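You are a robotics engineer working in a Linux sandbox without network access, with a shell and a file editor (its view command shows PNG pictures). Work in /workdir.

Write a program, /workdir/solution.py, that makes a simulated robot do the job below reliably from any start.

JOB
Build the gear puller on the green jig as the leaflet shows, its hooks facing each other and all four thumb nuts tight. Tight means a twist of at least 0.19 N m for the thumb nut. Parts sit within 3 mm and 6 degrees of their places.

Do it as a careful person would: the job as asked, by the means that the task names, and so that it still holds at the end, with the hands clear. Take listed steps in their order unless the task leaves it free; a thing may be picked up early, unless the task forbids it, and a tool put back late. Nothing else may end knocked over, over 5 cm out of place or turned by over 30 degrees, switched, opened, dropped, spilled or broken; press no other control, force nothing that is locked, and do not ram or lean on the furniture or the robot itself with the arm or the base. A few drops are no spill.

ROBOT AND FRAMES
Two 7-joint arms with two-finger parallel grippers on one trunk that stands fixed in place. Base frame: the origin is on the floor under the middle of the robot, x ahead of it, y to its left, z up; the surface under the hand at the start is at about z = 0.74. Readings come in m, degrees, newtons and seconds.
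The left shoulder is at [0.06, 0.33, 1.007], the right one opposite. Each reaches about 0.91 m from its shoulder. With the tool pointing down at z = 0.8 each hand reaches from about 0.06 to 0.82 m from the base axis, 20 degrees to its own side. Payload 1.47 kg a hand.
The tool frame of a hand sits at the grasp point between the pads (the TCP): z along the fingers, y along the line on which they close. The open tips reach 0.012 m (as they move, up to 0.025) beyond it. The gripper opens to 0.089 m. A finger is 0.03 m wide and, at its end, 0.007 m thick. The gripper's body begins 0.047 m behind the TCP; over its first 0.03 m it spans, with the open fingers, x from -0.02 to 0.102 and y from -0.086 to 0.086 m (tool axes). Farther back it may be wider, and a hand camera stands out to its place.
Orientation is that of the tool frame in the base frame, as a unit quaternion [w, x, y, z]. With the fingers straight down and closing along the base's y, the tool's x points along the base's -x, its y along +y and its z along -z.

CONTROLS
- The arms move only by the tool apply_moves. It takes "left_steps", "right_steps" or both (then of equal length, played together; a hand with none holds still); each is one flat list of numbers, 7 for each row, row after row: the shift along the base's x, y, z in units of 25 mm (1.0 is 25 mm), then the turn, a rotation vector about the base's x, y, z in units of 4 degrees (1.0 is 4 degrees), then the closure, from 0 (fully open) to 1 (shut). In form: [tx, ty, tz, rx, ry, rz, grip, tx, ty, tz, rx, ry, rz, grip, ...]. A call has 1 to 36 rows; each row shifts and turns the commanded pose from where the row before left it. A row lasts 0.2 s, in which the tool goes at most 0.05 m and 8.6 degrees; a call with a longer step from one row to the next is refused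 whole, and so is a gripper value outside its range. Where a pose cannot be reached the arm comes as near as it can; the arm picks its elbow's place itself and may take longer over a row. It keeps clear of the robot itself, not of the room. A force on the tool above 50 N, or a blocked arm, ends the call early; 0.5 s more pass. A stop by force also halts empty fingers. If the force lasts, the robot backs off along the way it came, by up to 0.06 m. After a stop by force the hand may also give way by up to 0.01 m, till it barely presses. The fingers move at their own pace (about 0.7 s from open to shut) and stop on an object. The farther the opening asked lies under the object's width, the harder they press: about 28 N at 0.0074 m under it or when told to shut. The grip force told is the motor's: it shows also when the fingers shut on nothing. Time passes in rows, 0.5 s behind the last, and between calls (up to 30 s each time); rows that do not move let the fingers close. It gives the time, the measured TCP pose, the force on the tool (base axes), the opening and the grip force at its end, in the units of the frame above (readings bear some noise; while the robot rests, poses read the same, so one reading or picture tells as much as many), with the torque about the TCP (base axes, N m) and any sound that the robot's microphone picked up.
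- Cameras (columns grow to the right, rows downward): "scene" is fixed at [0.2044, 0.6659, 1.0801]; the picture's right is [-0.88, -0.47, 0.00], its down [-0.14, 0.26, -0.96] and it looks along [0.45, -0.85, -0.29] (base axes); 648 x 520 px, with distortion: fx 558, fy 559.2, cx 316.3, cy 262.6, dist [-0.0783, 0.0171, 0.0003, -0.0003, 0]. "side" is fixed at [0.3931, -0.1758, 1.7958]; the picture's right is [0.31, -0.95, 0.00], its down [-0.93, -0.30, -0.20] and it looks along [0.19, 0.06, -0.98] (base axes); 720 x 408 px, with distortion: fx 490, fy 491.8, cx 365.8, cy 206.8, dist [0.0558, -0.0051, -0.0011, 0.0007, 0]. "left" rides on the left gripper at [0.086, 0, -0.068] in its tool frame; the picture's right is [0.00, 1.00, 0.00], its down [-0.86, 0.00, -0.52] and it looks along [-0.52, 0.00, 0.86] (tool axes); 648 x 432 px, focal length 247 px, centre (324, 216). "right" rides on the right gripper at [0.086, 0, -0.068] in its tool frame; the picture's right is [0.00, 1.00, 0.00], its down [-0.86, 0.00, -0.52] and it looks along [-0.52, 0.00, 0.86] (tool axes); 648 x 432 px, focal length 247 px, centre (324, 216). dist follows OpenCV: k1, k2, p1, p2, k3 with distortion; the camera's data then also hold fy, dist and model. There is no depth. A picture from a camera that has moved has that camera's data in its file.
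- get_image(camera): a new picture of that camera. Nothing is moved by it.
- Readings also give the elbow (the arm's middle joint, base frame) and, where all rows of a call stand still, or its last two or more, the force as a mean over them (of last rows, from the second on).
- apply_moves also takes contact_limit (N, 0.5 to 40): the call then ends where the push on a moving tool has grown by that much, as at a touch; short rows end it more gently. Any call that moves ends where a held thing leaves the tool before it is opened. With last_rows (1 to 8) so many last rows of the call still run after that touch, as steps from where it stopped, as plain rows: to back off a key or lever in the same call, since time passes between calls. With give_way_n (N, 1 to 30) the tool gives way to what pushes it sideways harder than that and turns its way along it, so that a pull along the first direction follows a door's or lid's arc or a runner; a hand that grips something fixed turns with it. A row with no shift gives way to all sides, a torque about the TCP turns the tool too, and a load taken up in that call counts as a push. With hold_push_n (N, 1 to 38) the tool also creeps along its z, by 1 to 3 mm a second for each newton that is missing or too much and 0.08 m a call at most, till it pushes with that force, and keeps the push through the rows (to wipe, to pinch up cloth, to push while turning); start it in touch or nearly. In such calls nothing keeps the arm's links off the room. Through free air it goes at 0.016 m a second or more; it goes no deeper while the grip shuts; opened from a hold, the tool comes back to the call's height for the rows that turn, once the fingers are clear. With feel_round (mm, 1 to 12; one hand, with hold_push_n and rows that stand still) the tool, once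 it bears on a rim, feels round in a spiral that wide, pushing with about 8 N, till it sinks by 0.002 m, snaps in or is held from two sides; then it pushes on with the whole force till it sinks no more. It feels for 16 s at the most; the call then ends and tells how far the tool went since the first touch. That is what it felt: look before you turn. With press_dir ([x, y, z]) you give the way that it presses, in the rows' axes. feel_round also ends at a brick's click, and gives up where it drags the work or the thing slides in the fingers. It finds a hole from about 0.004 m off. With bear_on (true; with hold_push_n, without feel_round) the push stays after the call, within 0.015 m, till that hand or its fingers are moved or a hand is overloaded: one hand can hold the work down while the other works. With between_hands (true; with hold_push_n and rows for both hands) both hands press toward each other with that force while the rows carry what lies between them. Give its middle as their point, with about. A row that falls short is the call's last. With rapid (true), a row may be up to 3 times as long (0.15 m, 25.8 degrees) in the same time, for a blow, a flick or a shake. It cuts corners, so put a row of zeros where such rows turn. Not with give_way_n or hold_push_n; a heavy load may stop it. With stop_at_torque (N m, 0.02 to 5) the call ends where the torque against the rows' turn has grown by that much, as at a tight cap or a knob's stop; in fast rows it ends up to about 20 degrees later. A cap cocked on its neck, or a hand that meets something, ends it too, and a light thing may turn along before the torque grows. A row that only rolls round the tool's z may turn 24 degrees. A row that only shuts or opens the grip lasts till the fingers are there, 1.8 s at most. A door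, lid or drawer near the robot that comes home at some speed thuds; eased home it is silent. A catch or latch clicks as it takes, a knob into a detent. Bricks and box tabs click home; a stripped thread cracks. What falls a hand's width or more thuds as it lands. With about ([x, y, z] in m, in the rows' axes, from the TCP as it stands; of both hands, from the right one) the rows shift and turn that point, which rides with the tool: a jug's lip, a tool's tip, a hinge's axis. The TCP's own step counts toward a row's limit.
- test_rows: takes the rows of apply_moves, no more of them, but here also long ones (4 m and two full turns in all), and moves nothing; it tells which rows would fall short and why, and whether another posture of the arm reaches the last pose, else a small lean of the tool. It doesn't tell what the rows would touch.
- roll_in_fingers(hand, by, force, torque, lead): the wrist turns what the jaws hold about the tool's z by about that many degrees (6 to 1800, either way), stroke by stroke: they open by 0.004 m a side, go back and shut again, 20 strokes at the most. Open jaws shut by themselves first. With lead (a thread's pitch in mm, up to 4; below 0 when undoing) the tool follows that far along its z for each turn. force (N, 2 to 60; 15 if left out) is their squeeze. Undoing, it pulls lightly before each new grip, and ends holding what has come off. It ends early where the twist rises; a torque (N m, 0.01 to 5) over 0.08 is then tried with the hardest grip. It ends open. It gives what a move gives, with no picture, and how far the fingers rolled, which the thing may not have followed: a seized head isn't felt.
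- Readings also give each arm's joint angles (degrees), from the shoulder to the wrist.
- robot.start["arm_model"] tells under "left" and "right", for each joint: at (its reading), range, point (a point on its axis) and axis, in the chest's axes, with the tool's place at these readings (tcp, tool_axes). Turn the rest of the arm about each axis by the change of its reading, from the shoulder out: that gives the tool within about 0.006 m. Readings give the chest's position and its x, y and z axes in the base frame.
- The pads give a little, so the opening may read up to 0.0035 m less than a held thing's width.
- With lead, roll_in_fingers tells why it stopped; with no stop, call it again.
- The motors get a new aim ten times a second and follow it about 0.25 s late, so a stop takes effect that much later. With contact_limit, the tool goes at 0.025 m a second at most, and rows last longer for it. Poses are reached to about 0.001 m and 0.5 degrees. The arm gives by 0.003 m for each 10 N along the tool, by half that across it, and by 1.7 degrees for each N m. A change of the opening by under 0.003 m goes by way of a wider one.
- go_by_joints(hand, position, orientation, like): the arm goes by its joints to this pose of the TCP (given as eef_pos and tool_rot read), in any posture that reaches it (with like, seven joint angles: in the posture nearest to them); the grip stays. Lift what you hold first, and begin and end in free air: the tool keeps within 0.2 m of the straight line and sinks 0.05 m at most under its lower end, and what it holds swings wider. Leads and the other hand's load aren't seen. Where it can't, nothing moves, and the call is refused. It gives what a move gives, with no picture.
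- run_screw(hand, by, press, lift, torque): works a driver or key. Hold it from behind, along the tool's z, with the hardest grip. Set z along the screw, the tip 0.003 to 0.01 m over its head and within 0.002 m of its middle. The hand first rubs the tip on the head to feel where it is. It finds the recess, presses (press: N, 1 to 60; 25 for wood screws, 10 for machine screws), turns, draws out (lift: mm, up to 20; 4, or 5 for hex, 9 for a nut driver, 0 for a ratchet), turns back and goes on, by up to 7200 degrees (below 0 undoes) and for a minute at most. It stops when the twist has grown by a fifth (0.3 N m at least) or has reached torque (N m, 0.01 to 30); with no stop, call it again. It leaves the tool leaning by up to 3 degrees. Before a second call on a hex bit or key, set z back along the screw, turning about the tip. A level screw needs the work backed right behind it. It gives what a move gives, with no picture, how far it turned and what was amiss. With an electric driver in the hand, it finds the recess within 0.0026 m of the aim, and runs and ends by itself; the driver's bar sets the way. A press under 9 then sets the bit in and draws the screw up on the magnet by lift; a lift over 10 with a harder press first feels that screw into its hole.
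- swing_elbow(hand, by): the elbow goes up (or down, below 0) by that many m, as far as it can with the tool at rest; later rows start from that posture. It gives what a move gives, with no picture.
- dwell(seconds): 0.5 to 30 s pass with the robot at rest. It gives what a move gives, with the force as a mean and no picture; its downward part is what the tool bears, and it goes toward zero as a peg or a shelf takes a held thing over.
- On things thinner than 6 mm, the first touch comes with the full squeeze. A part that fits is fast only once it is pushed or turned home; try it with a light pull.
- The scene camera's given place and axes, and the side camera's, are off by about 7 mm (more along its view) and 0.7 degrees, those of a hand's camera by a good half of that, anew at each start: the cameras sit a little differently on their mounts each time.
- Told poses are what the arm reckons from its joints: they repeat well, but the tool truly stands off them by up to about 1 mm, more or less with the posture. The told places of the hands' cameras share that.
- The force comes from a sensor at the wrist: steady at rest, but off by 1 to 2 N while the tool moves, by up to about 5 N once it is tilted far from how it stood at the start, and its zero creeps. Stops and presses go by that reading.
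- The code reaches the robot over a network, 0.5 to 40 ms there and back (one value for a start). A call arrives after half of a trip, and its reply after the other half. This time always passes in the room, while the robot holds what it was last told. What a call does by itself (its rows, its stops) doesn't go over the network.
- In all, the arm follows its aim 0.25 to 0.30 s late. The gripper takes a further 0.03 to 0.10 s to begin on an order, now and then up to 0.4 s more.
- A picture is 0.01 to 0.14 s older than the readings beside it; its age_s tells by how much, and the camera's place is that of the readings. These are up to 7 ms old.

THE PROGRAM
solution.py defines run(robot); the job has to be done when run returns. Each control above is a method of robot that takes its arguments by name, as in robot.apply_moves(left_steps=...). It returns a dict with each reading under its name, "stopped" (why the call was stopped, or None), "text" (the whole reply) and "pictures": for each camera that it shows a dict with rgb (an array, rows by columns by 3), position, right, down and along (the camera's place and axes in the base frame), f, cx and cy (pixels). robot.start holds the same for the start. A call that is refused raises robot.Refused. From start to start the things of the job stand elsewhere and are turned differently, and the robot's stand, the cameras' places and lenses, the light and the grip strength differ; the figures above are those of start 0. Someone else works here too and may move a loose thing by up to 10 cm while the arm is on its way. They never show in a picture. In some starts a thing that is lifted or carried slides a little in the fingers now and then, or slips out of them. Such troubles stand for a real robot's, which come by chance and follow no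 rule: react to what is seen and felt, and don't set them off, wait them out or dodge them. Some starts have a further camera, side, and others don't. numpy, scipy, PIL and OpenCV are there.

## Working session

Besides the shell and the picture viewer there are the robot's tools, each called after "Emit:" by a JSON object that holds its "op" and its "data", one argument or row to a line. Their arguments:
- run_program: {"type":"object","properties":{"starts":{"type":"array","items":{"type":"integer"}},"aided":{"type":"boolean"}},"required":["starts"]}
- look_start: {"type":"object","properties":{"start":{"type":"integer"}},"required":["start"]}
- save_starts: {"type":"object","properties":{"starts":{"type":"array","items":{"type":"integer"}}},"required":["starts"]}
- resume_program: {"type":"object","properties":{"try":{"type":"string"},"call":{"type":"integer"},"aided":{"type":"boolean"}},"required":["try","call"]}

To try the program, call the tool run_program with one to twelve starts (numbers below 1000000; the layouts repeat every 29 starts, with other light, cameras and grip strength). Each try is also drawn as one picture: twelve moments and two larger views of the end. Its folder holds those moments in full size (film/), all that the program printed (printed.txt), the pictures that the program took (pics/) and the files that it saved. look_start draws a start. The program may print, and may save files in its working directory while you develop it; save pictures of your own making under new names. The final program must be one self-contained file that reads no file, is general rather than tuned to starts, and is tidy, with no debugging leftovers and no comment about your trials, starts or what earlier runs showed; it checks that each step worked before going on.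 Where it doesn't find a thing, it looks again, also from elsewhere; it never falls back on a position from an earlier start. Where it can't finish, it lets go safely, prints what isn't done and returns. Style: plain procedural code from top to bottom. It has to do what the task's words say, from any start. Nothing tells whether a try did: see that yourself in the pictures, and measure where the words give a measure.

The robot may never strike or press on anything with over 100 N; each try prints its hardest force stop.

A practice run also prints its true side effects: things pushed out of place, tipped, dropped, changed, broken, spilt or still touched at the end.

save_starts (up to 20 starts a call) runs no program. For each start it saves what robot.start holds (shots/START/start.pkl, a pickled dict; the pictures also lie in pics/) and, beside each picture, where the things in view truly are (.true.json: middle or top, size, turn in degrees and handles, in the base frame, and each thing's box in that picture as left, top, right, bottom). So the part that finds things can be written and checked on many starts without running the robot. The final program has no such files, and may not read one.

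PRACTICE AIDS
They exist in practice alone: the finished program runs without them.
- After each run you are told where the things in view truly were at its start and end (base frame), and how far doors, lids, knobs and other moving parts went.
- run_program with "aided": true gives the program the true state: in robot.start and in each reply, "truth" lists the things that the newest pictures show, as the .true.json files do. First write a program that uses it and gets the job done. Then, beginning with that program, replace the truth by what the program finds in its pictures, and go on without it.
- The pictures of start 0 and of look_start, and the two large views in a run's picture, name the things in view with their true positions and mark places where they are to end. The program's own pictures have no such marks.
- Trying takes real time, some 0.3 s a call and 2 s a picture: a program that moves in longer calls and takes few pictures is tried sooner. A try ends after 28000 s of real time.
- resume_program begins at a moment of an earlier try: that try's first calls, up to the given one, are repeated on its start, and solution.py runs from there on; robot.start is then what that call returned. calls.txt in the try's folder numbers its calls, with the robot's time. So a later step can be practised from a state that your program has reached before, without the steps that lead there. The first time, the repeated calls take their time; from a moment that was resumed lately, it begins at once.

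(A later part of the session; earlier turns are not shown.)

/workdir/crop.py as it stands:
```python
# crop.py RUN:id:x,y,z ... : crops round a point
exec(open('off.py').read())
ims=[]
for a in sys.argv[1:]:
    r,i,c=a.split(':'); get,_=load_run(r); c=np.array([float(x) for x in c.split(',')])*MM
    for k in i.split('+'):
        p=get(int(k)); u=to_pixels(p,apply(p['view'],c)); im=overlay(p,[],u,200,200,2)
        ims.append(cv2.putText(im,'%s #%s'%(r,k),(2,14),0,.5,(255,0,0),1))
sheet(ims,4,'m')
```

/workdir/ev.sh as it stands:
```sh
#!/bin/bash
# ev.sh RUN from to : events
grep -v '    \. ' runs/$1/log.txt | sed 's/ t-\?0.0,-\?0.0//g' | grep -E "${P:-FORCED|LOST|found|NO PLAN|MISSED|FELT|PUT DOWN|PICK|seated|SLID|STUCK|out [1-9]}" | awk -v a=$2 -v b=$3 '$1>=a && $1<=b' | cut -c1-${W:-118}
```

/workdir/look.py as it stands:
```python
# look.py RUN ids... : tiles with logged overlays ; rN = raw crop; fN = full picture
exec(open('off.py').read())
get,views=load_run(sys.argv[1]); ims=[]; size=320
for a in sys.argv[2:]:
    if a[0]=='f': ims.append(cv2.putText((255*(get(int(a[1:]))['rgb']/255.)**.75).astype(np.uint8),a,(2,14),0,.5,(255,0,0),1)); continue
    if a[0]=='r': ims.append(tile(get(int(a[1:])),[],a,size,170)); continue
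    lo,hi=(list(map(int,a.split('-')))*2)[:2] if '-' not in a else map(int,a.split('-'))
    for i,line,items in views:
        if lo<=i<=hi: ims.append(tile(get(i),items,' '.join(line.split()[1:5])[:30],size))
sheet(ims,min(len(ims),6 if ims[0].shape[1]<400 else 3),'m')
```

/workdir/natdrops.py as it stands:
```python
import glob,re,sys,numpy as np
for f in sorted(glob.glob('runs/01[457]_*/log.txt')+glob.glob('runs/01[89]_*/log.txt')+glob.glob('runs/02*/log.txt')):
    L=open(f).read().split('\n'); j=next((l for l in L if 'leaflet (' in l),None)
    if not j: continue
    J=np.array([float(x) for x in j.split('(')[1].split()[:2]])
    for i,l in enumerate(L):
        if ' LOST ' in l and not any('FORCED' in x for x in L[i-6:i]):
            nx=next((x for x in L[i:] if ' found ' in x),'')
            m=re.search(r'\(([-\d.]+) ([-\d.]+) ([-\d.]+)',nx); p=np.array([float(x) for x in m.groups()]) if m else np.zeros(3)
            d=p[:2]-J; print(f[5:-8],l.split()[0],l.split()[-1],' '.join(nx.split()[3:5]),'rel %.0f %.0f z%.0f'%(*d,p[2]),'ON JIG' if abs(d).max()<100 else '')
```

Emit:
{"op": "run_program", "data": {
  "starts": [59,60,61,62,63,64,65,66,67,68,69,70],
  "aided": true
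}}

```text
start 59: the program ran to its end; ended at 1939 s after 1258 calls; force stops 0; side effects: none; picture: runs/025_start59/film.png
truly, at the start (base frame, m): puller bolt middle [0.866, 0.289, 0.76], turned -180.0 degrees; puller bolt middle [0.655, 0.083, 0.76], turned -73.0 degrees; puller bolt middle [0.363, 0.181, 0.76], turned 160.0 degrees; puller bolt middle [0.63, 0.156, 0.76], turned -29.0 degrees; link strap middle [0.626, 0.264, 0.757], turned -100.0 degrees; link strap middle [0.677, 0.253, 0.757], turned -104.0 degrees; link strap middle [0.727, 0.243, 0.757], turned -99.0 degrees; link strap middle [0.778, 0.232, 0.757], turned -102.0 degrees; red puller yoke middle [0.344, 0.034, 0.748], turned 6.0 degrees; puller leg middle [0.625, -0.18, 0.748], turned 91.0 degrees; puller leg middle [0.745, -0.003, 0.748], turned 173.0 degrees; thumb nut middle [0.71, -0.36, 0.748], turned -100.0 degrees; thumb nut middle [0.671, -0.116, 0.748], turned -8.0 degrees; thumb nut middle [0.713, -0.23, 0.748], turned 100.0 degrees; thumb nut middle [0.785, -0.152, 0.747], turned 11.0 degrees; brass ferrule middle [0.568, 0.395, 0.747], turned -90.0 degrees
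truly, at the end (base frame, m): puller bolt middle [0.59, -0.071, 0.767], turned -149.0 degrees; puller bolt middle [0.64, 0.017, 0.767], turned -30.0 degrees; puller bolt middle [0.59, 0.041, 0.767], turned 150.0 degrees; puller bolt middle [0.64, -0.047, 0.767], turned -32.0 degrees; link strap middle [0.615, -0.059, 0.754], turned -154.0 degrees; link strap middle [0.616, 0.03, 0.755], turned 154.0 degrees; link strap middle [0.727, 0.243, 0.757], turned -99.0 degrees; link strap middle [0.778, 0.232, 0.757], turned -102.0 degrees; red puller yoke middle [0.59, 0.005, 0.762], turned -58.0 degrees; puller leg middle [0.625, -0.18, 0.748], turned 91.0 degrees; puller leg middle [0.745, -0.003, 0.748], turned 173.0 degrees; thumb nut middle [0.71, -0.36, 0.748], turned -100.0 degrees; thumb nut middle [0.671, -0.116, 0.748], turned -8.0 degrees; thumb nut middle [0.713, -0.23, 0.748], turned 100.0 degrees; thumb nut middle [0.785, -0.152, 0.747], turned 11.0 degrees; plumb bob middle [0.492, -0.607, 0.749], turned -86.0 degrees
Not done: these parts aren't in place: yoke, left leg, right leg, strap, strap, nut, nut, nut, nut

start 60: the program ran to its end; ended at 914 s after 533 calls; force stops 0; side effects: none; picture: runs/025_start60/film.png
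truly, at the start (base frame, m): puller bolt middle [0.513, 0.1, 0.76], turned -137.0 degrees; puller bolt middle [0.872, 0.189, 0.76], turned 107.0 degrees; puller bolt middle [0.42, 0.069, 0.76], turned -172.0 degrees; puller bolt middle [0.482, 0.063, 0.76], turned -160.0 degrees; link strap middle [0.497, 0.241, 0.757], turned -97.0 degrees; link strap middle [0.548, 0.233, 0.757], turned -101.0 degrees; link strap middle [0.599, 0.225, 0.757], turned -96.0 degrees; link strap middle [0.651, 0.216, 0.757], turned -99.0 degrees; red puller yoke middle [0.714, 0.022, 0.748], turned -140.0 degrees; puller leg middle [0.658, -0.227, 0.748], turned 96.0 degrees; puller leg middle [0.557, -0.292, 0.748], turned -11.0 degrees; thumb nut middle [0.461, -0.351, 0.748], turned -88.0 degrees; thumb nut middle [0.383, -0.056, 0.748], turned -82.0 degrees; thumb nut middle [0.798, -0.355, 0.748], turned -151.0 degrees; thumb nut middle [0.564, -0.193, 0.748], turned 24.0 degrees; strap rest middle [0.574, 0.229, 0.747], turned -9.0 degrees
truly, at the end (base frame, m): puller bolt middle [0.64, -0.033, 0.767], turned -155.0 degrees; puller bolt middle [0.59, -0.121, 0.767], turned 81.0 degrees; puller bolt middle [0.59, -0.009, 0.767], turned -158.0 degrees; puller bolt middle [0.64, -0.097, 0.767], turned -158.0 degrees; link strap middle [0.615, -0.109, 0.754], turned 26.0 degrees; link strap middle [0.615, -0.109, 0.774], turned -155.0 degrees; link strap middle [0.616, -0.021, 0.754], turned -26.0 degrees; link strap middle [0.615, -0.021, 0.774], turned -26.0 degrees; red puller yoke middle [0.639, -0.065, 0.764], turned -90.0 degrees; puller leg middle [0.547, -0.013, 0.764], turned 88.0 degrees; puller leg middle [0.547, -0.117, 0.764], turned -89.0 degrees; thumb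 nut middle [0.64, -0.097, 0.791], turned 176.0 degrees; thumb nut middle [0.59, -0.009, 0.791], turned 108.0 degrees; thumb nut middle [0.59, -0.121, 0.791], turned 75.0 degrees; thumb nut middle [0.64, -0.033, 0.791], turned -122.0 degrees; brass ferrule middle [0.54, 0.4, 0.747], turned -90.0 degrees

start 61: the program ran to its end; ended at 1454 s after 854 calls; force stops 0; side effects: none; picture: runs/025_start61/film.png
truly, at the start (base frame, m): puller bolt middle [0.588, -0.173, 0.76], turned 165.0 degrees; puller bolt middle [0.698, -0.175, 0.76], turned 171.0 degrees; puller bolt middle [0.711, 0.256, 0.76], turned -51.0 degrees; puller bolt middle [0.887, 0.228, 0.76], turned 94.0 degrees; link strap middle [0.484, 0.243, 0.757], turned -102.0 degrees; link strap middle [0.535, 0.23, 0.757], turned -106.0 degrees; link strap middle [0.585, 0.218, 0.757], turned -101.0 degrees; link strap middle [0.636, 0.206, 0.757], turned -104.0 degrees; red puller yoke middle [0.764, 0.01, 0.748], turned -13.0 degrees; puller leg middle [0.707, -0.232, 0.748], turned 75.0 degrees; puller leg middle [0.665, -0.331, 0.748], turned -103.0 degrees; thumb nut middle [0.629, 0.047, 0.748], turned -72.0 degrees; thumb nut middle [0.754, -0.313, 0.748], turned 79.0 degrees; thumb nut middle [0.58, 0.058, 0.748], turned 96.0 degrees; thumb nut middle [0.74, -0.133, 0.748], turned -174.0 degrees; strap rest middle [0.56, 0.224, 0.747], turned -14.0 degrees
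truly, at the end (base frame, m): puller bolt middle [0.64, -0.009, 0.767], turned 31.0 degrees; puller bolt middle [0.69, -0.097, 0.767], turned 150.0 degrees; puller bolt middle [0.69, -0.033, 0.767], turned -90.0 degrees; puller bolt middle [0.917, 0.234, 0.745], turned 100.0 degrees; link strap middle [0.484, 0.243, 0.757], turned -102.0 degrees; link strap middle [0.535, 0.23, 0.757], turned -106.0 degrees; link strap middle [0.585, 0.218, 0.757], turned -101.0 degrees; link strap middle [0.636, 0.206, 0.757], turned -104.0 degrees; red puller yoke middle [0.764, 0.01, 0.748], turned -13.0 degrees; puller leg middle [0.707, -0.232, 0.748], turned 75.0 degrees; puller leg middle [0.665, -0.331, 0.748], turned -103.0 degrees; thumb nut middle [0.629, 0.047, 0.748], turned -72.0 degrees; thumb nut middle [0.754, -0.313, 0.748], turned 79.0 degrees; thumb nut middle [0.58, 0.058, 0.748], turned 96.0 degrees; thumb nut middle [0.485, -0.066, 0.748], turned -173.0 degrees; plumb bob middle [0.542, -0.657, 0.749], turned -86.0 degrees
Not done: these parts aren't in place: bolt, strap, strap, yoke, left leg, right leg, strap, strap, nut, nut, nut, nut

start 62: the program ran to its end; ended at 1231 s after 716 calls; force stops 0; side effects: none; picture: runs/025_start62/film.png
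truly, at the start (base frame, m): puller bolt middle [0.456, 0.095, 0.76], turned -113.0 degrees; puller bolt middle [0.504, -0.164, 0.76], turned 147.0 degrees; puller bolt middle [0.722, -0.056, 0.76], turned -14.0 degrees; puller bolt middle [0.625, -0.176, 0.76], turned 178.0 degrees; link strap middle [0.529, 0.198, 0.757], turned -66.0 degrees; link strap middle [0.578, 0.217, 0.757], turned -70.0 degrees; link strap middle [0.626, 0.236, 0.757], turned -65.0 degrees; link strap middle [0.674, 0.255, 0.757], turned -68.0 degrees; red puller yoke middle [0.677, 0.062, 0.748], turned -115.0 degrees; puller leg middle [0.705, -0.255, 0.748], turned 79.0 degrees; puller leg middle [0.575, -0.263, 0.748], turned -75.0 degrees; thumb nut middle [0.467, 0.026, 0.748], turned 32.0 degrees; thumb nut middle [0.836, -0.34, 0.748], turned 75.0 degrees; thumb nut middle [0.797, -0.136, 0.748], turned 51.0 degrees; thumb nut middle [0.666, -0.371, 0.748], turned 8.0 degrees; strap rest middle [0.602, 0.227, 0.747], turned 22.0 degrees
truly, at the end (base frame, m): puller bolt middle [0.64, -0.033, 0.767], turned -158.0 degrees; puller bolt middle [0.59, -0.121, 0.767], turned -38.0 degrees; puller bolt middle [0.59, -0.009, 0.767], turned -158.0 degrees; link strap middle [0.615, -0.021, 0.754], turned -26.0 degrees; link strap middle [0.615, -0.021, 0.774], turned -26.0 degrees; link strap middle [0.615, -0.109, 0.754], turned 26.0 degrees; link strap middle [0.616, -0.108, 0.774], turned 26.0 degrees; red puller yoke middle [0.639, -0.065, 0.764], turned -89.0 degrees; puller leg middle [0.547, -0.013, 0.764], turned 89.0 degrees; puller leg middle [0.547, -0.117, 0.764], turned -89.0 degrees; thumb nut middle [0.64, -0.033, 0.791], turned -129.0 degrees; thumb nut middle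 [0.59, -0.009, 0.791], turned -65.0 degrees; thumb nut middle [0.59, -0.121, 0.791], turned 75.0 degrees; thumb nut middle [0.64, -0.097, 0.791], turned 75.0 degrees; brass ferrule middle [0.54, 0.4, 0.747], turned -90.0 degrees; plumb bob middle [0.492, -0.657, 0.749], turned -86.0 degrees

start 63: the program ran to its end; ended at 1297 s after 726 calls; force stops 0; side effects: none; picture: runs/025_start63/film.png
truly, at the start (base frame, m): puller bolt middle [0.693, 0.265, 0.76], turned 11.0 degrees; puller bolt middle [0.471, 0.057, 0.76], turned 14.0 degrees; puller bolt middle [0.789, 0.145, 0.76], turned 107.0 degrees; puller bolt middle [0.616, -0.118, 0.76], turned -4.0 degrees; link strap middle [0.476, 0.202, 0.757], turned -89.0 degrees; link strap middle [0.528, 0.202, 0.757], turned -93.0 degrees; link strap middle [0.58, 0.201, 0.757], turned -88.0 degrees; link strap middle [0.632, 0.2, 0.757], turned -91.0 degrees; red puller yoke middle [0.734, 0.025, 0.748], turned -154.0 degrees; puller leg middle [0.693, -0.186, 0.748], turned 95.0 degrees; puller leg middle [0.516, -0.308, 0.748], turned -127.0 degrees; thumb nut middle [0.649, -0.284, 0.748], turned 101.0 degrees; thumb nut middle [0.73, -0.106, 0.748], turned 86.0 degrees; thumb nut middle [0.758, -0.266, 0.748], turned 4.0 degrees; thumb nut middle [0.779, -0.126, 0.748], turned -68.0 degrees; strap rest middle [0.554, 0.201, 0.747], turned -1.0 degrees
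truly, at the end (base frame, m): puller bolt middle [0.64, -0.047, 0.767], turned -38.0 degrees; puller bolt middle [0.64, 0.017, 0.767], turned -94.0 degrees; puller bolt middle [0.59, -0.071, 0.767], turned 141.0 degrees; puller bolt middle [0.59, 0.041, 0.767], turned 82.0 degrees; link strap middle [0.615, 0.029, 0.754], turned -26.0 degrees; link strap middle [0.616, 0.029, 0.774], turned -26.0 degrees; link strap middle [0.615, -0.059, 0.754], turned 26.0 degrees; link strap middle [0.615, -0.059, 0.774], turned 25.0 degrees; red puller yoke middle [0.639, -0.015, 0.764], turned -91.0 degrees; puller leg middle [0.547, 0.037, 0.764], turned 89.0 degrees; puller leg middle [0.548, -0.067, 0.764], turned -89.0 degrees; thumb nut middle [0.64, -0.047, 0.791], turned -31.0 degrees; thumb nut middle [0.64, 0.017, 0.791], turned -56.0 degrees; thumb nut middle [0.59, 0.041, 0.791], turned -106.0 degrees; thumb nut middle [0.59, -0.071, 0.791], turned 116.0 degrees; plumb bob middle [0.492, -0.607, 0.749], turned -86.0 degrees

start 64: the program ran to its end; ended at 1212 s after 697 calls; force stops 0; side effects: none; picture: runs/025_start64/film.png
truly, at the start (base frame, m): puller bolt middle [0.739, 0.246, 0.76], turned -28.0 degrees; puller bolt middle [0.477, 0.066, 0.76], turned 92.0 degrees; puller bolt middle [0.428, -0.103, 0.76], turned 123.0 degrees; puller bolt middle [0.517, -0.256, 0.76], turned -21.0 degrees; link strap middle [0.634, 0.173, 0.757], turned -89.0 degrees; link strap middle [0.686, 0.172, 0.757], turned -93.0 degrees; link strap middle [0.738, 0.171, 0.757], turned -88.0 degrees; link strap middle [0.79, 0.171, 0.757], turned -91.0 degrees; red puller yoke middle [0.634, 0.028, 0.748], turned 36.0 degrees; puller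 leg middle [0.736, -0.248, 0.748], turned 93.0 degrees; puller leg middle [0.81, -0.342, 0.748], turned 162.0 degrees; thumb nut middle [0.763, -0.055, 0.748], turned -124.0 degrees; thumb nut middle [0.662, -0.363, 0.748], turned 49.0 degrees; thumb nut middle [0.793, -0.124, 0.748], turned 177.0 degrees; thumb nut middle [0.668, -0.456, 0.748], turned -145.0 degrees; longest screwdriver shank middle [0.73, 0.565, 0.814], turned -70.0 degrees
truly, at the end (base frame, m): puller bolt middle [0.64, -0.171, 0.767], turned -98.0 degrees; puller bolt middle [0.64, -0.059, 0.767], turned 22.0 degrees; puller bolt middle [0.69, -0.083, 0.767], turned 88.0 degrees; puller bolt middle [0.69, -0.147, 0.767], turned -36.0 degrees; link strap middle [0.665, -0.159, 0.774], turned 27.0 degrees; link strap middle [0.665, -0.158, 0.754], turned -154.0 degrees; link strap middle [0.665, -0.071, 0.754], turned -25.0 degrees; link strap middle [0.665, -0.072, 0.774], turned 154.0 degrees; red puller yoke middle [0.689, -0.115, 0.764], turned -90.0 degrees; puller leg middle [0.598, -0.063, 0.764], turned 89.0 degrees; puller leg middle [0.597, -0.167, 0.764], turned -88.0 degrees; thumb nut middle [0.64, -0.059, 0.791], turned 90.0 degrees; thumb nut middle [0.69, -0.147, 0.791], turned -93.0 degrees; thumb nut middle [0.64, -0.171, 0.791], turned 38.0 degrees; thumb nut middle [0.69, -0.083, 0.791], turned 95.0 degrees; brass ferrule middle [0.59, 0.35, 0.747], turned -90.0 degrees

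start 65: the program ran to its end; ended at 1527 s after 836 calls; force stops 0; side effects: none; picture: runs/025_start65/film.png
truly, at the start (base frame, m): puller bolt middle [0.748, -0.104, 0.76], turned -152.0 degrees; puller bolt middle [0.783, 0.325, 0.76], turned 134.0 degrees; puller bolt middle [0.558, 0.421, 0.76], turned -35.0 degrees; puller bolt middle [0.679, -0.086, 0.76], turned -139.0 degrees; link strap middle [0.574, 0.339, 0.757], turned -95.0 degrees; link strap middle [0.625, 0.333, 0.757], turned -99.0 degrees; link strap middle [0.677, 0.326, 0.757], turned -94.0 degrees; link strap middle [0.728, 0.319, 0.757], turned -97.0 degrees; red puller yoke middle [0.662, 0.204, 0.748], turned -107.0 degrees; puller leg middle [0.713, -0.158, 0.748], turned 80.0 degrees; puller leg middle [0.682, -0.262, 0.748], turned -43.0 degrees; thumb nut middle [0.626, -0.093, 0.748], turned -41.0 degrees; thumb nut middle [0.454, -0.142, 0.748], turned 171.0 degrees; thumb nut middle [0.808, 0.032, 0.748], turned -44.0 degrees; thumb nut middle [0.8, -0.046, 0.748], turned 70.0 degrees; longest screwdriver shank middle [0.73, 0.715, 0.814], turned -70.0 degrees
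truly, at the end (base frame, m): puller bolt middle [0.64, 0.091, 0.767], turned -158.0 degrees; puller bolt middle [0.69, 0.003, 0.767], turned 84.0 degrees; puller bolt middle [0.69, 0.067, 0.767], turned -98.0 degrees; puller bolt middle [0.64, -0.021, 0.767], turned -99.0 degrees; link strap middle [0.666, -0.009, 0.754], turned -154.0 degrees; link strap middle [0.666, 0.079, 0.754], turned 154.0 degrees; link strap middle [0.665, -0.008, 0.774], turned -154.0 degrees; link strap middle [0.665, 0.079, 0.774], turned 154.0 degrees; red puller yoke middle [0.689, 0.036, 0.764], turned -90.0 degrees; puller leg middle [0.597, 0.088, 0.764], turned 89.0 degrees; puller leg middle [0.597, -0.017, 0.764], turned -88.0 degrees; thumb nut middle [0.69, 0.067, 0.791], turned 169.0 degrees; thumb nut middle [0.69, 0.003, 0.791], turned 9.0 degrees; thumb nut middle [0.64, -0.021, 0.791], turned 171.0 degrees; thumb nut middle [0.64, 0.091, 0.791], turned -64.0 degrees; plumb bob middle [0.542, -0.557, 0.749], turned -86.0 degrees

start 66: the program ran to its end; ended at 968 s after 559 calls; force stops 0; side effects: none; picture: runs/025_start66/film.png
truly, at the start (base frame, m): puller bolt middle [0.434, -0.071, 0.76], turned 39.0 degrees; puller bolt middle [0.576, 0.103, 0.76], turned 46.0 degrees; puller bolt middle [0.396, 0.175, 0.76], turned -2.0 degrees; puller bolt middle [0.458, -0.134, 0.76], turned -81.0 degrees; link strap middle [0.642, 0.181, 0.757], turned -85.0 degrees; link strap middle [0.694, 0.184, 0.757], turned -89.0 degrees; link strap middle [0.746, 0.186, 0.757], turned -84.0 degrees; link strap middle [0.798, 0.189, 0.757], turned -87.0 degrees; red puller yoke middle [0.7, 0.056, 0.748], turned -99.0 degrees; puller leg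 middle [0.685, -0.28, 0.748], turned 69.0 degrees; puller leg middle [0.74, -0.123, 0.748], turned -68.0 degrees; thumb nut middle [0.625, -0.381, 0.748], turned 82.0 degrees; thumb nut middle [0.305, -0.148, 0.748], turned 97.0 degrees; thumb nut middle [0.487, 0.076, 0.748], turned -179.0 degrees; thumb nut middle [0.529, -0.375, 0.748], turned -152.0 degrees; longest screwdriver shank middle [0.68, 0.615, 0.814], turned -70.0 degrees
truly, at the end (base frame, m): puller bolt middle [0.59, -0.009, 0.767], turned -158.0 degrees; puller bolt middle [0.64, -0.033, 0.767], turned 25.0 degrees; puller bolt middle [0.64, -0.097, 0.767], turned -35.0 degrees; puller bolt middle [0.59, -0.121, 0.767], turned 81.0 degrees; link strap middle [0.615, -0.02, 0.754], turned -26.0 degrees; link strap middle [0.615, -0.02, 0.774], turned -26.0 degrees; link strap middle [0.615, -0.109, 0.754], turned 26.0 degrees; link strap middle [0.615, -0.108, 0.774], turned -154.0 degrees; red puller yoke middle [0.639, -0.064, 0.764], turned -90.0 degrees; puller leg middle [0.547, -0.013, 0.764], turned 89.0 degrees; puller leg middle [0.547, -0.117, 0.764], turned -89.0 degrees; thumb nut middle [0.64, -0.097, 0.791], turned -53.0 degrees; thumb nut middle [0.59, -0.121, 0.791], turned 52.0 degrees; thumb nut middle [0.59, -0.009, 0.791], turned 13.0 degrees; thumb nut middle [0.64, -0.033, 0.791], turned 77.0 degrees; brass ferrule middle [0.54, 0.4, 0.747], turned -90.0 degrees

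start 67: the program ran to its end; ended at 1306 s after 740 calls; force stops 0; side effects: none; picture: runs/025_start67/film.png
truly, at the start (base frame, m): puller bolt middle [0.749, 0.081, 0.76], turned 147.0 degrees; puller bolt middle [0.703, -0.143, 0.76], turned 120.0 degrees; puller bolt middle [0.479, -0.062, 0.76], turned 28.0 degrees; puller bolt middle [0.372, 0.053, 0.76], turned -20.0 degrees; link strap middle [0.606, 0.22, 0.757], turned -89.0 degrees; link strap middle [0.658, 0.22, 0.757], turned -93.0 degrees; link strap middle [0.71, 0.219, 0.757], turned -88.0 degrees; link strap middle [0.762, 0.218, 0.757], turned -91.0 degrees; red puller yoke middle [0.644, 0.066, 0.748], turned -102.0 degrees; puller leg middle [0.597, -0.172, 0.748], turned 83.0 degrees; puller leg middle [0.733, -0.237, 0.748], turned 1.0 degrees; thumb nut middle [0.64, -0.239, 0.748], turned 72.0 degrees; thumb nut middle [0.457, -0.351, 0.748], turned 13.0 degrees; thumb nut middle [0.471, -0.114, 0.748], turned -11.0 degrees; thumb nut middle [0.756, -0.04, 0.748], turned -128.0 degrees; longest screwdriver shank middle [0.68, 0.615, 0.814], turned -70.0 degrees
truly, at the end (base frame, m): puller bolt middle [0.59, -0.121, 0.767], turned 141.0 degrees; puller bolt middle [0.64, -0.097, 0.767], turned -98.0 degrees; puller bolt middle [0.59, -0.009, 0.767], turned 142.0 degrees; puller bolt middle [0.64, -0.033, 0.767], turned -37.0 degrees; link strap middle [0.615, -0.021, 0.754], turned -26.0 degrees; link strap middle [0.615, -0.021, 0.774], turned -26.0 degrees; link strap middle [0.615, -0.109, 0.754], turned 25.0 degrees; link strap middle [0.615, -0.109, 0.774], turned 26.0 degrees; red puller yoke middle [0.639, -0.064, 0.764], turned -90.0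 degrees; puller leg middle [0.546, -0.013, 0.764], turned 89.0 degrees; puller leg middle [0.546, -0.117, 0.764], turned -89.0 degrees; thumb nut middle [0.64, -0.097, 0.791], turned -78.0 degrees; thumb nut middle [0.64, -0.033, 0.791], turned -119.0 degrees; thumb nut middle [0.59, -0.009, 0.791], turned -135.0 degrees; thumb nut middle [0.59, -0.121, 0.791], turned 23.0 degrees; plumb bob middle [0.492, -0.657, 0.749], turned -86.0 degrees

start 68: the program ran to its end; ended at 1040 s after 614 calls; force stops 0; side effects: none; picture: runs/025_start68/film.png
truly, at the start (base frame, m): puller bolt middle [0.672, -0.115, 0.76], turned -161.0 degrees; puller bolt middle [0.737, 0.179, 0.76], turned 173.0 degrees; puller bolt middle [0.73, -0.174, 0.76], turned -27.0 degrees; puller bolt middle [0.773, -0.101, 0.76], turned -153.0 degrees; link strap middle [0.469, 0.265, 0.757], turned -117.0 degrees; link strap middle [0.515, 0.24, 0.757], turned -121.0 degrees; link strap middle [0.56, 0.215, 0.757], turned -116.0 degrees; link strap middle [0.606, 0.189, 0.757], turned -119.0 degrees; red puller yoke middle [0.677, 0.063, 0.748], turned -58.0 degrees; puller leg middle [0.649, -0.185, 0.748], turned 108.0 degrees; puller leg middle [0.769, -0.366, 0.748], turned -96.0 degrees; thumb nut middle [0.427, -0.19, 0.748], turned -57.0 degrees; thumb nut middle [0.647, -0.278, 0.748], turned -162.0 degrees; thumb nut middle [0.677, -0.341, 0.748], turned -113.0 degrees; thumb nut middle [0.579, -0.262, 0.748], turned 89.0 degrees; strap rest middle [0.538, 0.227, 0.747], turned -29.0 degrees
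truly, at the end (base frame, m): puller bolt middle [0.64, -0.097, 0.767], turned -156.0 degrees; puller bolt middle [0.64, -0.033, 0.767], turned 86.0 degrees; puller bolt middle [0.59, -0.009, 0.767], turned 22.0 degrees; puller bolt middle [0.59, -0.121, 0.767], turned -150.0 degrees; link strap middle [0.615, -0.108, 0.754], turned -154.0 degrees; link strap middle [0.615, -0.021, 0.754], turned 154.0 degrees; link strap middle [0.615, -0.108, 0.774], turned -154.0 degrees; link strap middle [0.616, -0.02, 0.774], turned 154.0 degrees; red puller yoke middle [0.639, -0.064, 0.764], turned -90.0 degrees; puller leg middle [0.547, -0.012, 0.764], turned 89.0 degrees; puller leg middle [0.546, -0.117, 0.764], turned -89.0 degrees; thumb nut middle [0.64, -0.033, 0.791], turned 156.0 degrees; thumb nut middle [0.64, -0.097, 0.791], turned 161.0 degrees; thumb nut middle [0.61, -0.046, 0.76], turned -90.0 degrees; thumb nut middle [0.59, -0.009, 0.791], turned -36.0 degrees; brass ferrule middle [0.54, 0.4, 0.747], turned -90.0 degrees
Not done: these parts aren't in place: nut

start 69: the program ran to its end; ended at 2951 s after 1757 calls; force stops 0; side effects: none; picture: runs/025_start69/film.png
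truly, at the start (base frame, m): puller bolt middle [0.473, 0.073, 0.76], turned 121.0 degrees; puller bolt middle [0.611, 0.2, 0.76], turned 35.0 degrees; puller bolt middle [0.482, -0.071, 0.76], turned 88.0 degrees; puller bolt middle [0.79, -0.04, 0.76], turned 126.0 degrees; link strap middle [0.527, 0.302, 0.757], turned -79.0 degrees; link strap middle [0.579, 0.311, 0.757], turned -83.0 degrees; link strap middle [0.63, 0.319, 0.757], turned -78.0 degrees; link strap middle [0.681, 0.328, 0.757], turned -81.0 degrees; red puller yoke middle [0.708, 0.129, 0.748], turned -84.0 degrees; puller leg middle [0.649, -0.152, 0.748], turned 85.0 degrees; puller leg middle [0.514, -0.258, 0.748], turned -70.0 degrees; thumb nut middle [0.424, 0.093, 0.747], turned -49.0 degrees; thumb nut middle [0.691, -0.037, 0.748], turned -125.0 degrees; thumb nut middle [0.758, -0.222, 0.748], turned 88.0 degrees; thumb nut middle [0.701, 0.017, 0.748], turned 112.0 degrees; strap rest middle [0.604, 0.315, 0.747], turned 9.0 degrees
truly, at the end (base frame, m): puller bolt middle [0.64, -0.047, 0.767], turned 141.0 degrees; puller bolt middle [0.59, 0.041, 0.767], turned 96.0 degrees; puller bolt middle [0.59, -0.071, 0.767], turned 150.0 degrees; link strap middle [0.615, 0.03, 0.754], turned -26.0 degrees; link strap middle [0.615, -0.06, 0.774], turned 26.0 degrees; link strap middle [0.616, -0.058, 0.754], turned 26.0 degrees; link strap middle [0.616, 0.03, 0.774], turned -26.0 degrees; red puller yoke middle [0.639, -0.015, 0.764], turned -90.0 degrees; puller leg middle [0.546, 0.037, 0.764], turned 89.0 degrees; puller leg middle [0.548, -0.067, 0.764], turned -90.0 degrees; thumb nut middle [0.64, 0.017, 0.791], turned 155.0 degrees; thumb nut middle [0.223, -0.232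, 0.752], turned -15.0 degrees; thumb nut middle [0.64, -0.047, 0.791], turned 175.0 degrees; thumb nut middle [0.612, -0.035, 0.76], turned -9.0 degrees; plumb bob middle [0.492, -0.607, 0.749], turned -86.0 degrees; brass ferrule middle [0.54, 0.45, 0.747], turned -90.0 degrees
Not done: these parts aren't in place: nut, nut

start 70: the program ran to its end; ended at 1298 s after 722 calls; force stops 0; side effects: none; picture: runs/025_start70/film.png
truly, at the start (base frame, m): puller bolt middle [0.454, -0.083, 0.76], turned -46.0 degrees; puller bolt middle [0.58, 0.165, 0.76], turned 85.0 degrees; puller bolt middle [0.666, 0.195, 0.76], turned -33.0 degrees; puller bolt middle [0.592, 0.076, 0.76], turned -47.0 degrees; link strap middle [0.545, 0.312, 0.757], turned -83.0 degrees; link strap middle [0.597, 0.317, 0.757], turned -87.0 degrees; link strap middle [0.648, 0.321, 0.757], turned -82.0 degrees; link strap middle [0.7, 0.326, 0.757], turned -85.0 degrees; red puller yoke middle [0.718, 0.083, 0.748], turned 170.0 degrees; puller leg middle [0.651, -0.114, 0.748], turned 94.0 degrees; puller leg middle [0.706, -0.223, 0.748], turned -77.0 degrees; thumb nut middle [0.548, -0.3, 0.748], turned 158.0 degrees; thumb nut middle [0.535, -0.118, 0.748], turned 69.0 degrees; thumb nut middle [0.394, -0.02, 0.748], turned -14.0 degrees; thumb nut middle [0.801, -0.328, 0.748], turned 83.0 degrees; brass ferrule middle [0.54, 0.45, 0.747], turned -90.0 degrees
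truly, at the end (base frame, m): puller bolt middle [0.59, -0.071, 0.767], turned -39.0 degrees; puller bolt middle [0.64, 0.017, 0.767], turned 86.0 degrees; puller bolt middle [0.59, 0.041, 0.767], turned -38.0 degrees; puller bolt middle [0.64, -0.047, 0.767], turned -98.0 degrees; link strap middle [0.615, 0.029, 0.754], turned -26.0 degrees; link strap middle [0.614, 0.029, 0.774], turned -26.0 degrees; link strap middle [0.615, -0.058, 0.754], turned 25.0 degrees; link strap middle [0.615, -0.059, 0.774], turned 26.0 degrees; red puller yoke middle [0.639, -0.015, 0.764], turned -89.0 degrees; puller leg middle [0.546, 0.037, 0.764], turned 89.0 degrees; puller leg middle [0.547, -0.067, 0.764], turned -89.0 degrees; thumb nut middle [0.64, 0.017, 0.791], turned 33.0 degrees; thumb nut middle [0.59, 0.041, 0.791], turned -145.0 degrees; thumb nut middle [0.64, -0.047, 0.791], turned 169.0 degrees; thumb nut middle [0.59, -0.071, 0.791], turned -64.0 degrees; plumb bob middle [0.492, -0.607, 0.749], turned -86.0 degrees
```

```bash
cd /workdir; for s in 59 60 61 62 63 64 65 66 67 68 69 70; do echo -n "$s: "; grep -E "FORCED|LOST" runs/025_start$s/log.txt | awk '{ if ($3=="FORCED") printf "F%s ", $5=="left"||$5=="right"?"leg":$5; else printf "L "}'; echo; done; P="FORCED|LOST|found|NO PLAN|MISSED|PUT DOWN|PICK|seated|SLID|STUCK|check" W=150 ./ev.sh 025_start59 600 1500 | head -70
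```

```text
59: Fbolt L Fbolt L Fbolt L Fbolt L Flying L Fbolt L Fyoke L 
60: Fyoke L Fleg L Fstrap L Fnut L Fnut L Fnut L Fnut L 
61: Fbolt L Fbolt L L 
62: Fbolt L Fbolt L Fbolt L Fbolt L L Fbolt L Flying L Fstrap L Fyoke L L L 
63: Fbolt L Fbolt L Fbolt L Fbolt L Fbolt L Flying L Fbolt L Flying L 
64: Fstrap L Fstrap L Fstrap L Fleg L Fhook-up L Fstrap L Fstrap L Fstrap L 
65: Fbolt L Fbolt L Flying L Fbolt L Fbolt L L Fbolt L Fbolt L Fbolt L L 
66: Fbolt L Fbolt L Flying L Fbolt L Fleg L Fnut L 
67: Fbolt L Fbolt L Fbolt L Fbolt L Fbolt L Fbolt L Fbolt L Fbolt L 
68: Fbolt L Fstrap L Fnut L Fnut L Fnut L Fnut L Fnut L Fnut L 
69: Fbolt L Fleg L Fstrap L Fnut L Fupturned L Fnut L Fnut L Fnut L 
70: Fbolt L Fbolt L Fbolt L Fleg L Fleg L Fleg L Fleg L Fstrap L 
 602.6 #62 seated strap 0.751 (0.3 -0.2 0.0 y0.1)
 602.6 #62 PICK strap left True 1.64 (625.7 263.7 780.2 y79.8) 0.032 0.0002
 608.3 #63 check strap 0.671 [0.67] (625.4 264.1 755.0 y79.7) was strap (625.7 263.7 755.0 y79.8)
 630.2 #65 seated strap 0.782 (-0.0 -1.1 0.0 y-0.1)
 630.2 #65 PICK yoke left True 13.6 (343.5 35.3 757.0 y-84.5 t-0.6,6.0) 0.0889 0.0015
 638.4 #66 check yoke 0.605 [0.61] (343.5 34.8 740.0 y95.6) was yoke (343.6 34.3 740.0 y95.5)
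 649.5 #66 FORCED DROP yoke 13 18 (618.4 -11.3 819.5 y-172.6 t5.6,0.6)
 650.8 #66 LOST yoke
 675.0 #69 found yoke 0.62 (590.5 5.5 755.0 y31.4)
 687.0 #72 seated bolt 0.484 (0.5 -2.4 0.0 y0.0)
 687.0 #72 seated bolt 0.663 (1.6 -1.1 0.0 y2.5)
 687.0 #72 seated bolt 0.6 (1.1 -0.6 0.0 y-0.3)
 687.0 #72 seated bolt 0.734 (-1.2 1.0 0.0 y-0.3)
 687.0 #72 seated strap 0.523 (1.8 -0.8 0.0 y4.8)
 687.0 #72 seated strap 0.8 (0.4 -1.4 0.0 y0.0)
 687.0 #72 PICK yoke right False 31.2 (590.5 5.5 770.5 y31.4) 0.0889 0.0015
 692.6 #73 check yoke 0.329 [0.33] (590.8 5.6 755.0 y31.8) was yoke (590.5 5.5 755.0 y31.4)
 737.2 #80 found yoke 0.605 (590.1 5.0 755.0 y31.4)
 759.3 #83 seated bolt 0.429 (0.7 -2.2 0.0 y0.3)
 759.3 #83 seated bolt 0.64 (1.7 -0.9 0.0 y-2.2)
 759.3 #83 seated bolt 0.668 (0.9 -0.7 0.0 y0.9)
 759.3 #83 seated bolt 0.732 (-1.2 1.0 0.0 y0.6)
 759.3 #83 seated strap 0.517 (1.8 -0.8 0.0 y5.4)
 759.3 #83 seated strap 0.795 (0.5 -1.4 0.0 y0.2)
 759.3 #83 PICK yoke right False 31.2 (590.1 5.0 770.5 y31.4) 0.0889 0.0015
 765.1 #84 check yoke 0.318 [0.32] (590.8 5.7 755.0 y32.0) was yoke (590.1 5.0 755.0 y31.4)
 975.2 #125 found yoke 0.608 (590.1 5.1 755.0 y31.3)
1007.9 #128 seated bolt 0.482 (0.8 -1.9 0.0 y-0.2)
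1007.9 #128 seated bolt 0.673 (1.6 -0.5 0.0 y-2.1)
1007.9 #128 seated bolt 0.627 (0.6 -0.8 0.0 y-0.8)
1007.9 #128 seated bolt 0.751 (-1.2 0.5 0.0 y0.2)
1007.9 #128 seated strap 0.543 (1.3 -0.8 0.0 y5.1)
1007.9 #128 seated strap 0.804 (0.5 -1.0 0.0 y0.2)
1007.9 #128 PICK yoke right False 31.2 (590.1 5.1 770.5 y31.3) 0.0889 0.0015
1012.9 #129 check yoke 0.314 [0.31] (590.9 5.7 755.0 y31.9) was yoke (590.1 5.1 755.0 y31.3)
1247.5 #173 seated bolt 0.513 (0.3 -2.4 0.0 y-0.9)
1247.5 #173 seated bolt 0.655 (1.6 -1.2 0.0 y-1.9)
1247.5 #173 seated bolt 0.638 (1.1 -0.7 0.0 y-0.6)
1247.5 #173 seated bolt 0.761 (-1.1 1.1 0.0 y-0.3)
1247.5 #173 seated strap 0.315 (1.7 -1.0 0.0 y5.2)
1247.5 #173 seated strap 0.592 (1.6 1.2 0.0 y0.3)
1247.5 #173 seated strap 0.803 (0.4 -1.6 0.0 y0.0)
1247.5 #173 NO PLAN
1412.7 #207 NO PLAN
```

```bash
cd /workdir && python3 look.py 025_start59 73 && cp pics/m.png /tmp/a.png && python3 crop.py 025_start59:67+68+69+73:590,5,762 025_start68:60+61:610,-46,760 && grep -n "FORCED" runs/025_start68/log.txt runs/025_start69/log.txt | cut -c1-120 | tail -12
```

```text
runs/025_start68/log.txt:649: 662.7 #72 FORCED DROP nut 3 14 (645.7 -223.8 828.8 y7.2 t0.1,0.0)
runs/025_start68/log.txt:721: 733.8 #77 FORCED DROP nut 4 10 (614.6 10.3 828.3 y-29.9 t-0.1,-0.2)
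runs/025_start68/log.txt:792: 804.5 #82 FORCED DROP nut 10 12 (639.7 -33.4 822.3 y30.0 t-0.1,-0.0)
runs/025_start68/log.txt:830: 840.4 #86 FORCED DROP nut 5 13 (522.4 -51.3 838.2 y29.0 t-0.4,0.0)
runs/025_start69/log.txt:210: 204.4 #27 FORCED DROP bolt 9 13 (584.0 -73.7 845.1 y19.5 t-22.6,-7.9)
runs/025_start69/log.txt:462: 447.4 #54 FORCED DROP right leg 5 12 (536.5 -154.6 837.9 y10.4 t0.1,-0.1)
runs/025_start69/log.txt:575: 605.0 #62 FORCED DROP strap 3 15 (586.4 255.9 825.1 y-72.2 t0.1,-0.1)
runs/025_start69/log.txt:694: 719.1 #75 FORCED DROP nut 8 12 (639.3 -46.8 827.5 y-30.3 t-0.1,0.0)
runs/025_start69/log.txt:809: 850.5 #87 FORCED DROP upturned nut 10 19 (495.1 -35.6 890.6 y-8.8 t-0.1,57.7)
runs/025_start69/log.txt:1031:1127.1 #129 FORCED DROP nut 10 12 (641.2 -47.6 823.9 y-29.9 t-0.1,0.0)
runs/025_start69/log.txt:1256:1396.8 #171 FORCED DROP nut 8 16 (679.9 -111.0 827.7 y2.6 t-0.1,0.1)
runs/025_start69/log.txt:1503:1695.6 #214 FORCED DROP nut 6 10 (639.2 -47.1 828.2 y29.7 t-0.2,0.2)
```

View /workdir/pics/m.png

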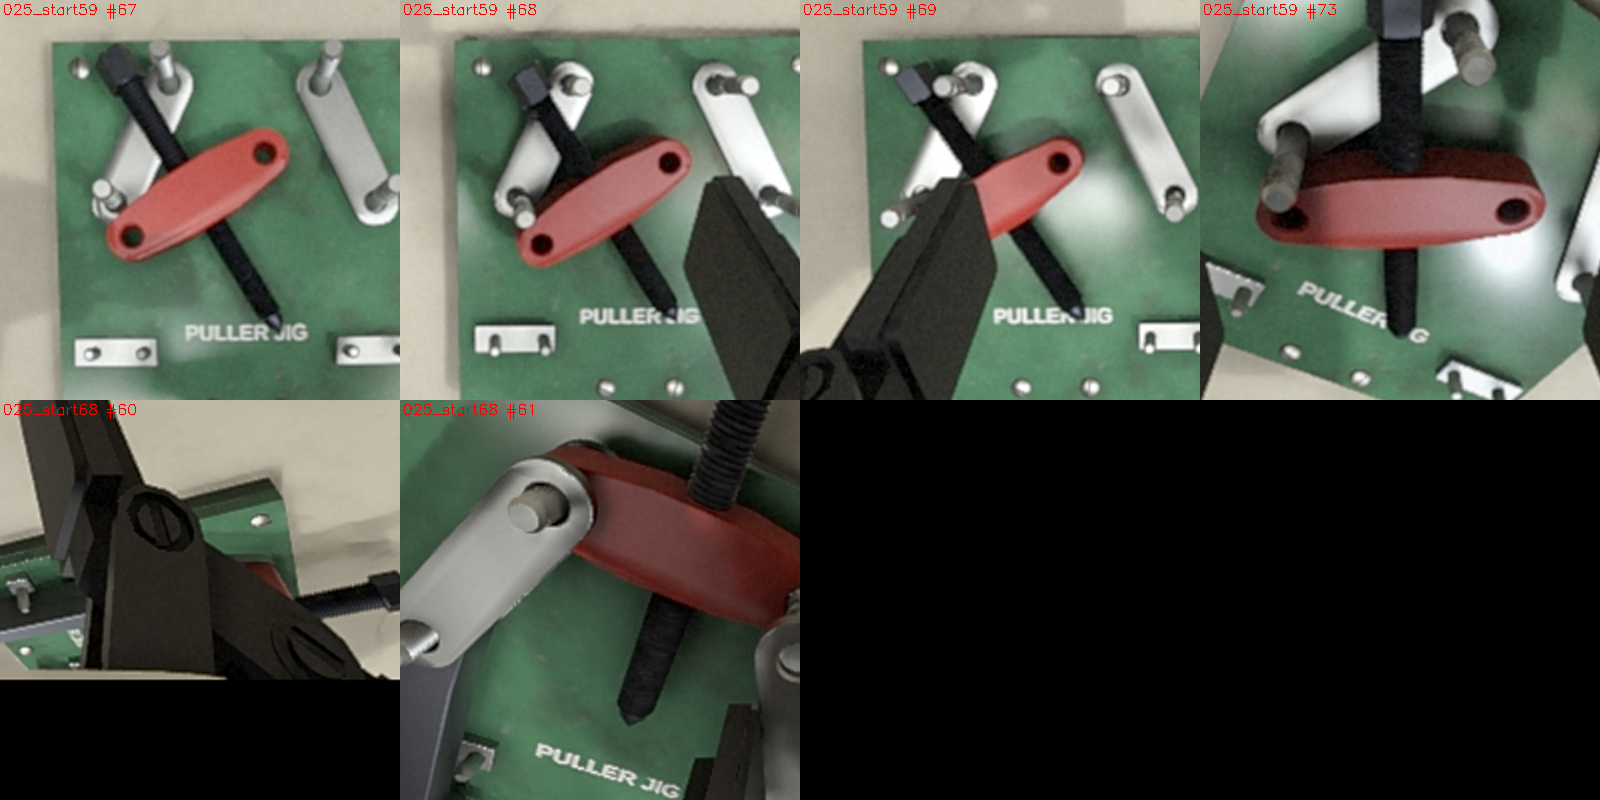

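```bash
cd /workdir && python3 natdrops.py | awk '{print $3}' | sort | uniq -c; python3 natdrops.py | grep -E " nut " | cut -c1-100; echo; P="FORCED|LOST|found|NO PLAN|MISSED|PUT DOWN|PICK|SLID|STUCK|check|not " W=150 ./ev.sh 025_start61 150 900 | head -30
```

```text
     25 bolt
     10 leg
     24 nut
     31 strap
      7 yoke
014_start25 1332.8 nut  rel -675 65 z0 
014_start7 571.0 nut nut 0.735 rel -50 -142 z740 
015_start7 842.2 nut nut 0.824 rel -0 -138 z740 
015_start9 817.4 nut lying nut rel -2 -160 z740 
017_start19 884.0 nut lying nut rel 116 -186 z740 
017_start6 917.8 nut nut 0.717 rel 49 -204 z740 
019_start36 1409.0 nut nut 0.723 rel -22 -129 z740 
019_start39 810.1 nut nut 0.775 rel 15 56 z784 ON JIG
019_start39 878.0 nut nut 0.735 rel -17 -194 z736 
019_start46 1270.6 nut nut 0.66 rel -55 -2 z752 ON JIG
019_start46 1367.8 nut lying nut rel -209 -222 z740 
019_start46 1629.4 nut  rel -624 15 z0 
020_start103 1200.9 nut nut 0.704 rel 121 -170 z740 
021_start51 1251.5 nut nut 0.705 rel -11 201 z740 
021_start51 1483.8 nut nut 0.804 rel 95 -99 z740 ON JIG
021_start56 738.4 nut nut 0.628 rel 24 -209 z740 
022_start117 931.2 nut lying nut rel 225 -144 z740 
022_start122 755.9 nut nut 0.748 rel 46 -142 z740 
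022_start122 1429.7 nut nut 0.776 rel -1 -142 z740 
023_start124 1000.4 nut nut 0.796 rel -6 -148 z740 
023_start134 633.0 nut nut 0.685 rel -161 7 z740 
023_start135 776.5 nut nut 0.793 rel 152 -121 z740 
025_start62 984.7 nut upturned nut rel 50 -170 z740 
025_start62 1137.7 nut nut 0.638 rel -2 -127 z740 

 160.2 #21 PICK bolt right True 0.29 (697.3 -175.0 785.8 y34.2) 0.02 0.021
 166.1 #22 check bolt 0.816 [0.82, 0.81, 0.79, 0.14] (697.4 -174.3 740.0 y-8.2) was bolt (697.3 -175.0 740.0 y-10.8)
 174.8 #22 FORCED DROP bolt 5 9 (689.3 -97.0 844.7 y12.1 t-0.1,-0.0)
 175.8 #22 LOST bolt
 190.4 #25 found bolt 0.698 (691.4 -122.9 752.0 y32.1)
 207.6 #28 PICK bolt right True 0.618 (691.4 -122.9 797.8 y17.1) 0.02 0.021
 214.4 #29 check bolt 0.812 [0.81, 0.8, 0.8, 0.23] (691.8 -122.3 752.0 y33.7) was bolt (691.4 -122.9 752.0 y32.1)
 239.1 #34 PICK bolt left True 13.1 (878.9 229.2 785.2 y-5.3 t-29.9,2.6) 0.02 0.016
 251.1 #35 check bolt 0.562 [0.56, 0.55, 0.55, 0.13] (887.7 228.2 740.0 y36.6) was bolt (887.9 228.4 740.0 y39.7)
 258.4 #35 LOST bolt
 274.4 #38    not lying bolt 0.477 (918.0 234.1 740.0 y9.6) True
 295.2 #42 found lying bolt 0.477 (918.0 234.1 740.0 y9.6)
 295.2 #42 PICK nut right False 33.9 (743.8 -130.8 766.4 y30.0) 0.0355 0.0015
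 315.4 #43 check nut 0.845 [0.85, 0.34, 0.41] (739.9 -132.3 740.0 y-0.1) was nut (739.5 -133.3 740.0 y-0.0)
 322.1 #43 PUT DOWN nut (484.8 -66.0 740.0 y0.0) (488.5 -63.9 765.1 y30.0)
 333.4 #43 PICK lying bolt right False 77.6 (733.0 -166.0 770.8 y116.8 t9.4,-28.5) 0.02 0.001
 340.1 #44 check lying bolt 0.745 [0.25, 0.25, 0.22, 0.74] (725.8 -147.7 740.0 y-63.1) was lying bolt (726.3 -148.2 740.0 y-63.2)
 345.7 #44 MISSED 0
 363.2 #47 PICK lying bolt right False 89.5 (732.5 -165.5 770.8 y116.9 t9.4,-28.5) 0.02 0.001
 370.3 #48 check lying bolt 0.221 [0.14, 0.11, 0.12, 0.22] (726.8 -144.1 740.0 y-63.7) was lying bolt (725.8 -147.7 740.0 y-63.1)
 384.2 #51 found lying bolt 0.61 (734.3 -141.8 740.0 y-68.0)
 384.2 #51    not bolt 0.423 (752.2 -42.8 737.2 y16.3 t7.3,7.8) True
 399.4 #54 PICK lying bolt right False 51.8 (735.8 -145.5 765.8 y-68.0) 0.02 0.001
 405.6 #55 check lying bolt 0.713 [0.21, 0.23, 0.23, 0.71] (734.8 -141.7 740.0 y-67.7) was lying bolt (734.3 -141.8 740.0 y-68.0)
 412.5 #55 PUT DOWN lying bolt (584.8 -226.5 740.0 y-90.0) (584.8 -230.4 766.2 y-90.0)
 422.3 #55 PICK lying bolt right True 22.8 (584.8 -238.8 770.2 y-90.0 t0.0,-32.0) 0.02 0.001
 427.9 #56 check lying bolt 0.744 [0.26, 0.27, 0.25, 0.74] (585.0 -225.4 740.0 y-89.8) was lying bolt (584.8 -226.5 740.0 y-90.0)
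 434.8 #56 PUT DOWN bolt (604.8 -206.0 740.0 y30.0) (579.1 -206.0 770.4 y0.0 t-62.5,0.0)
 448.0 #56 PICK bolt right True 0.178 (604.8 -206.0 785.8 y15.0) 0.02 0.021
 455.4 #57 check bolt 0.743 [0.74, 0.73, 0.73, 0.26] (606.2 -204.5 740.0 y28.5) was bolt (604.8 -206.0 740.0 y30.0)
```

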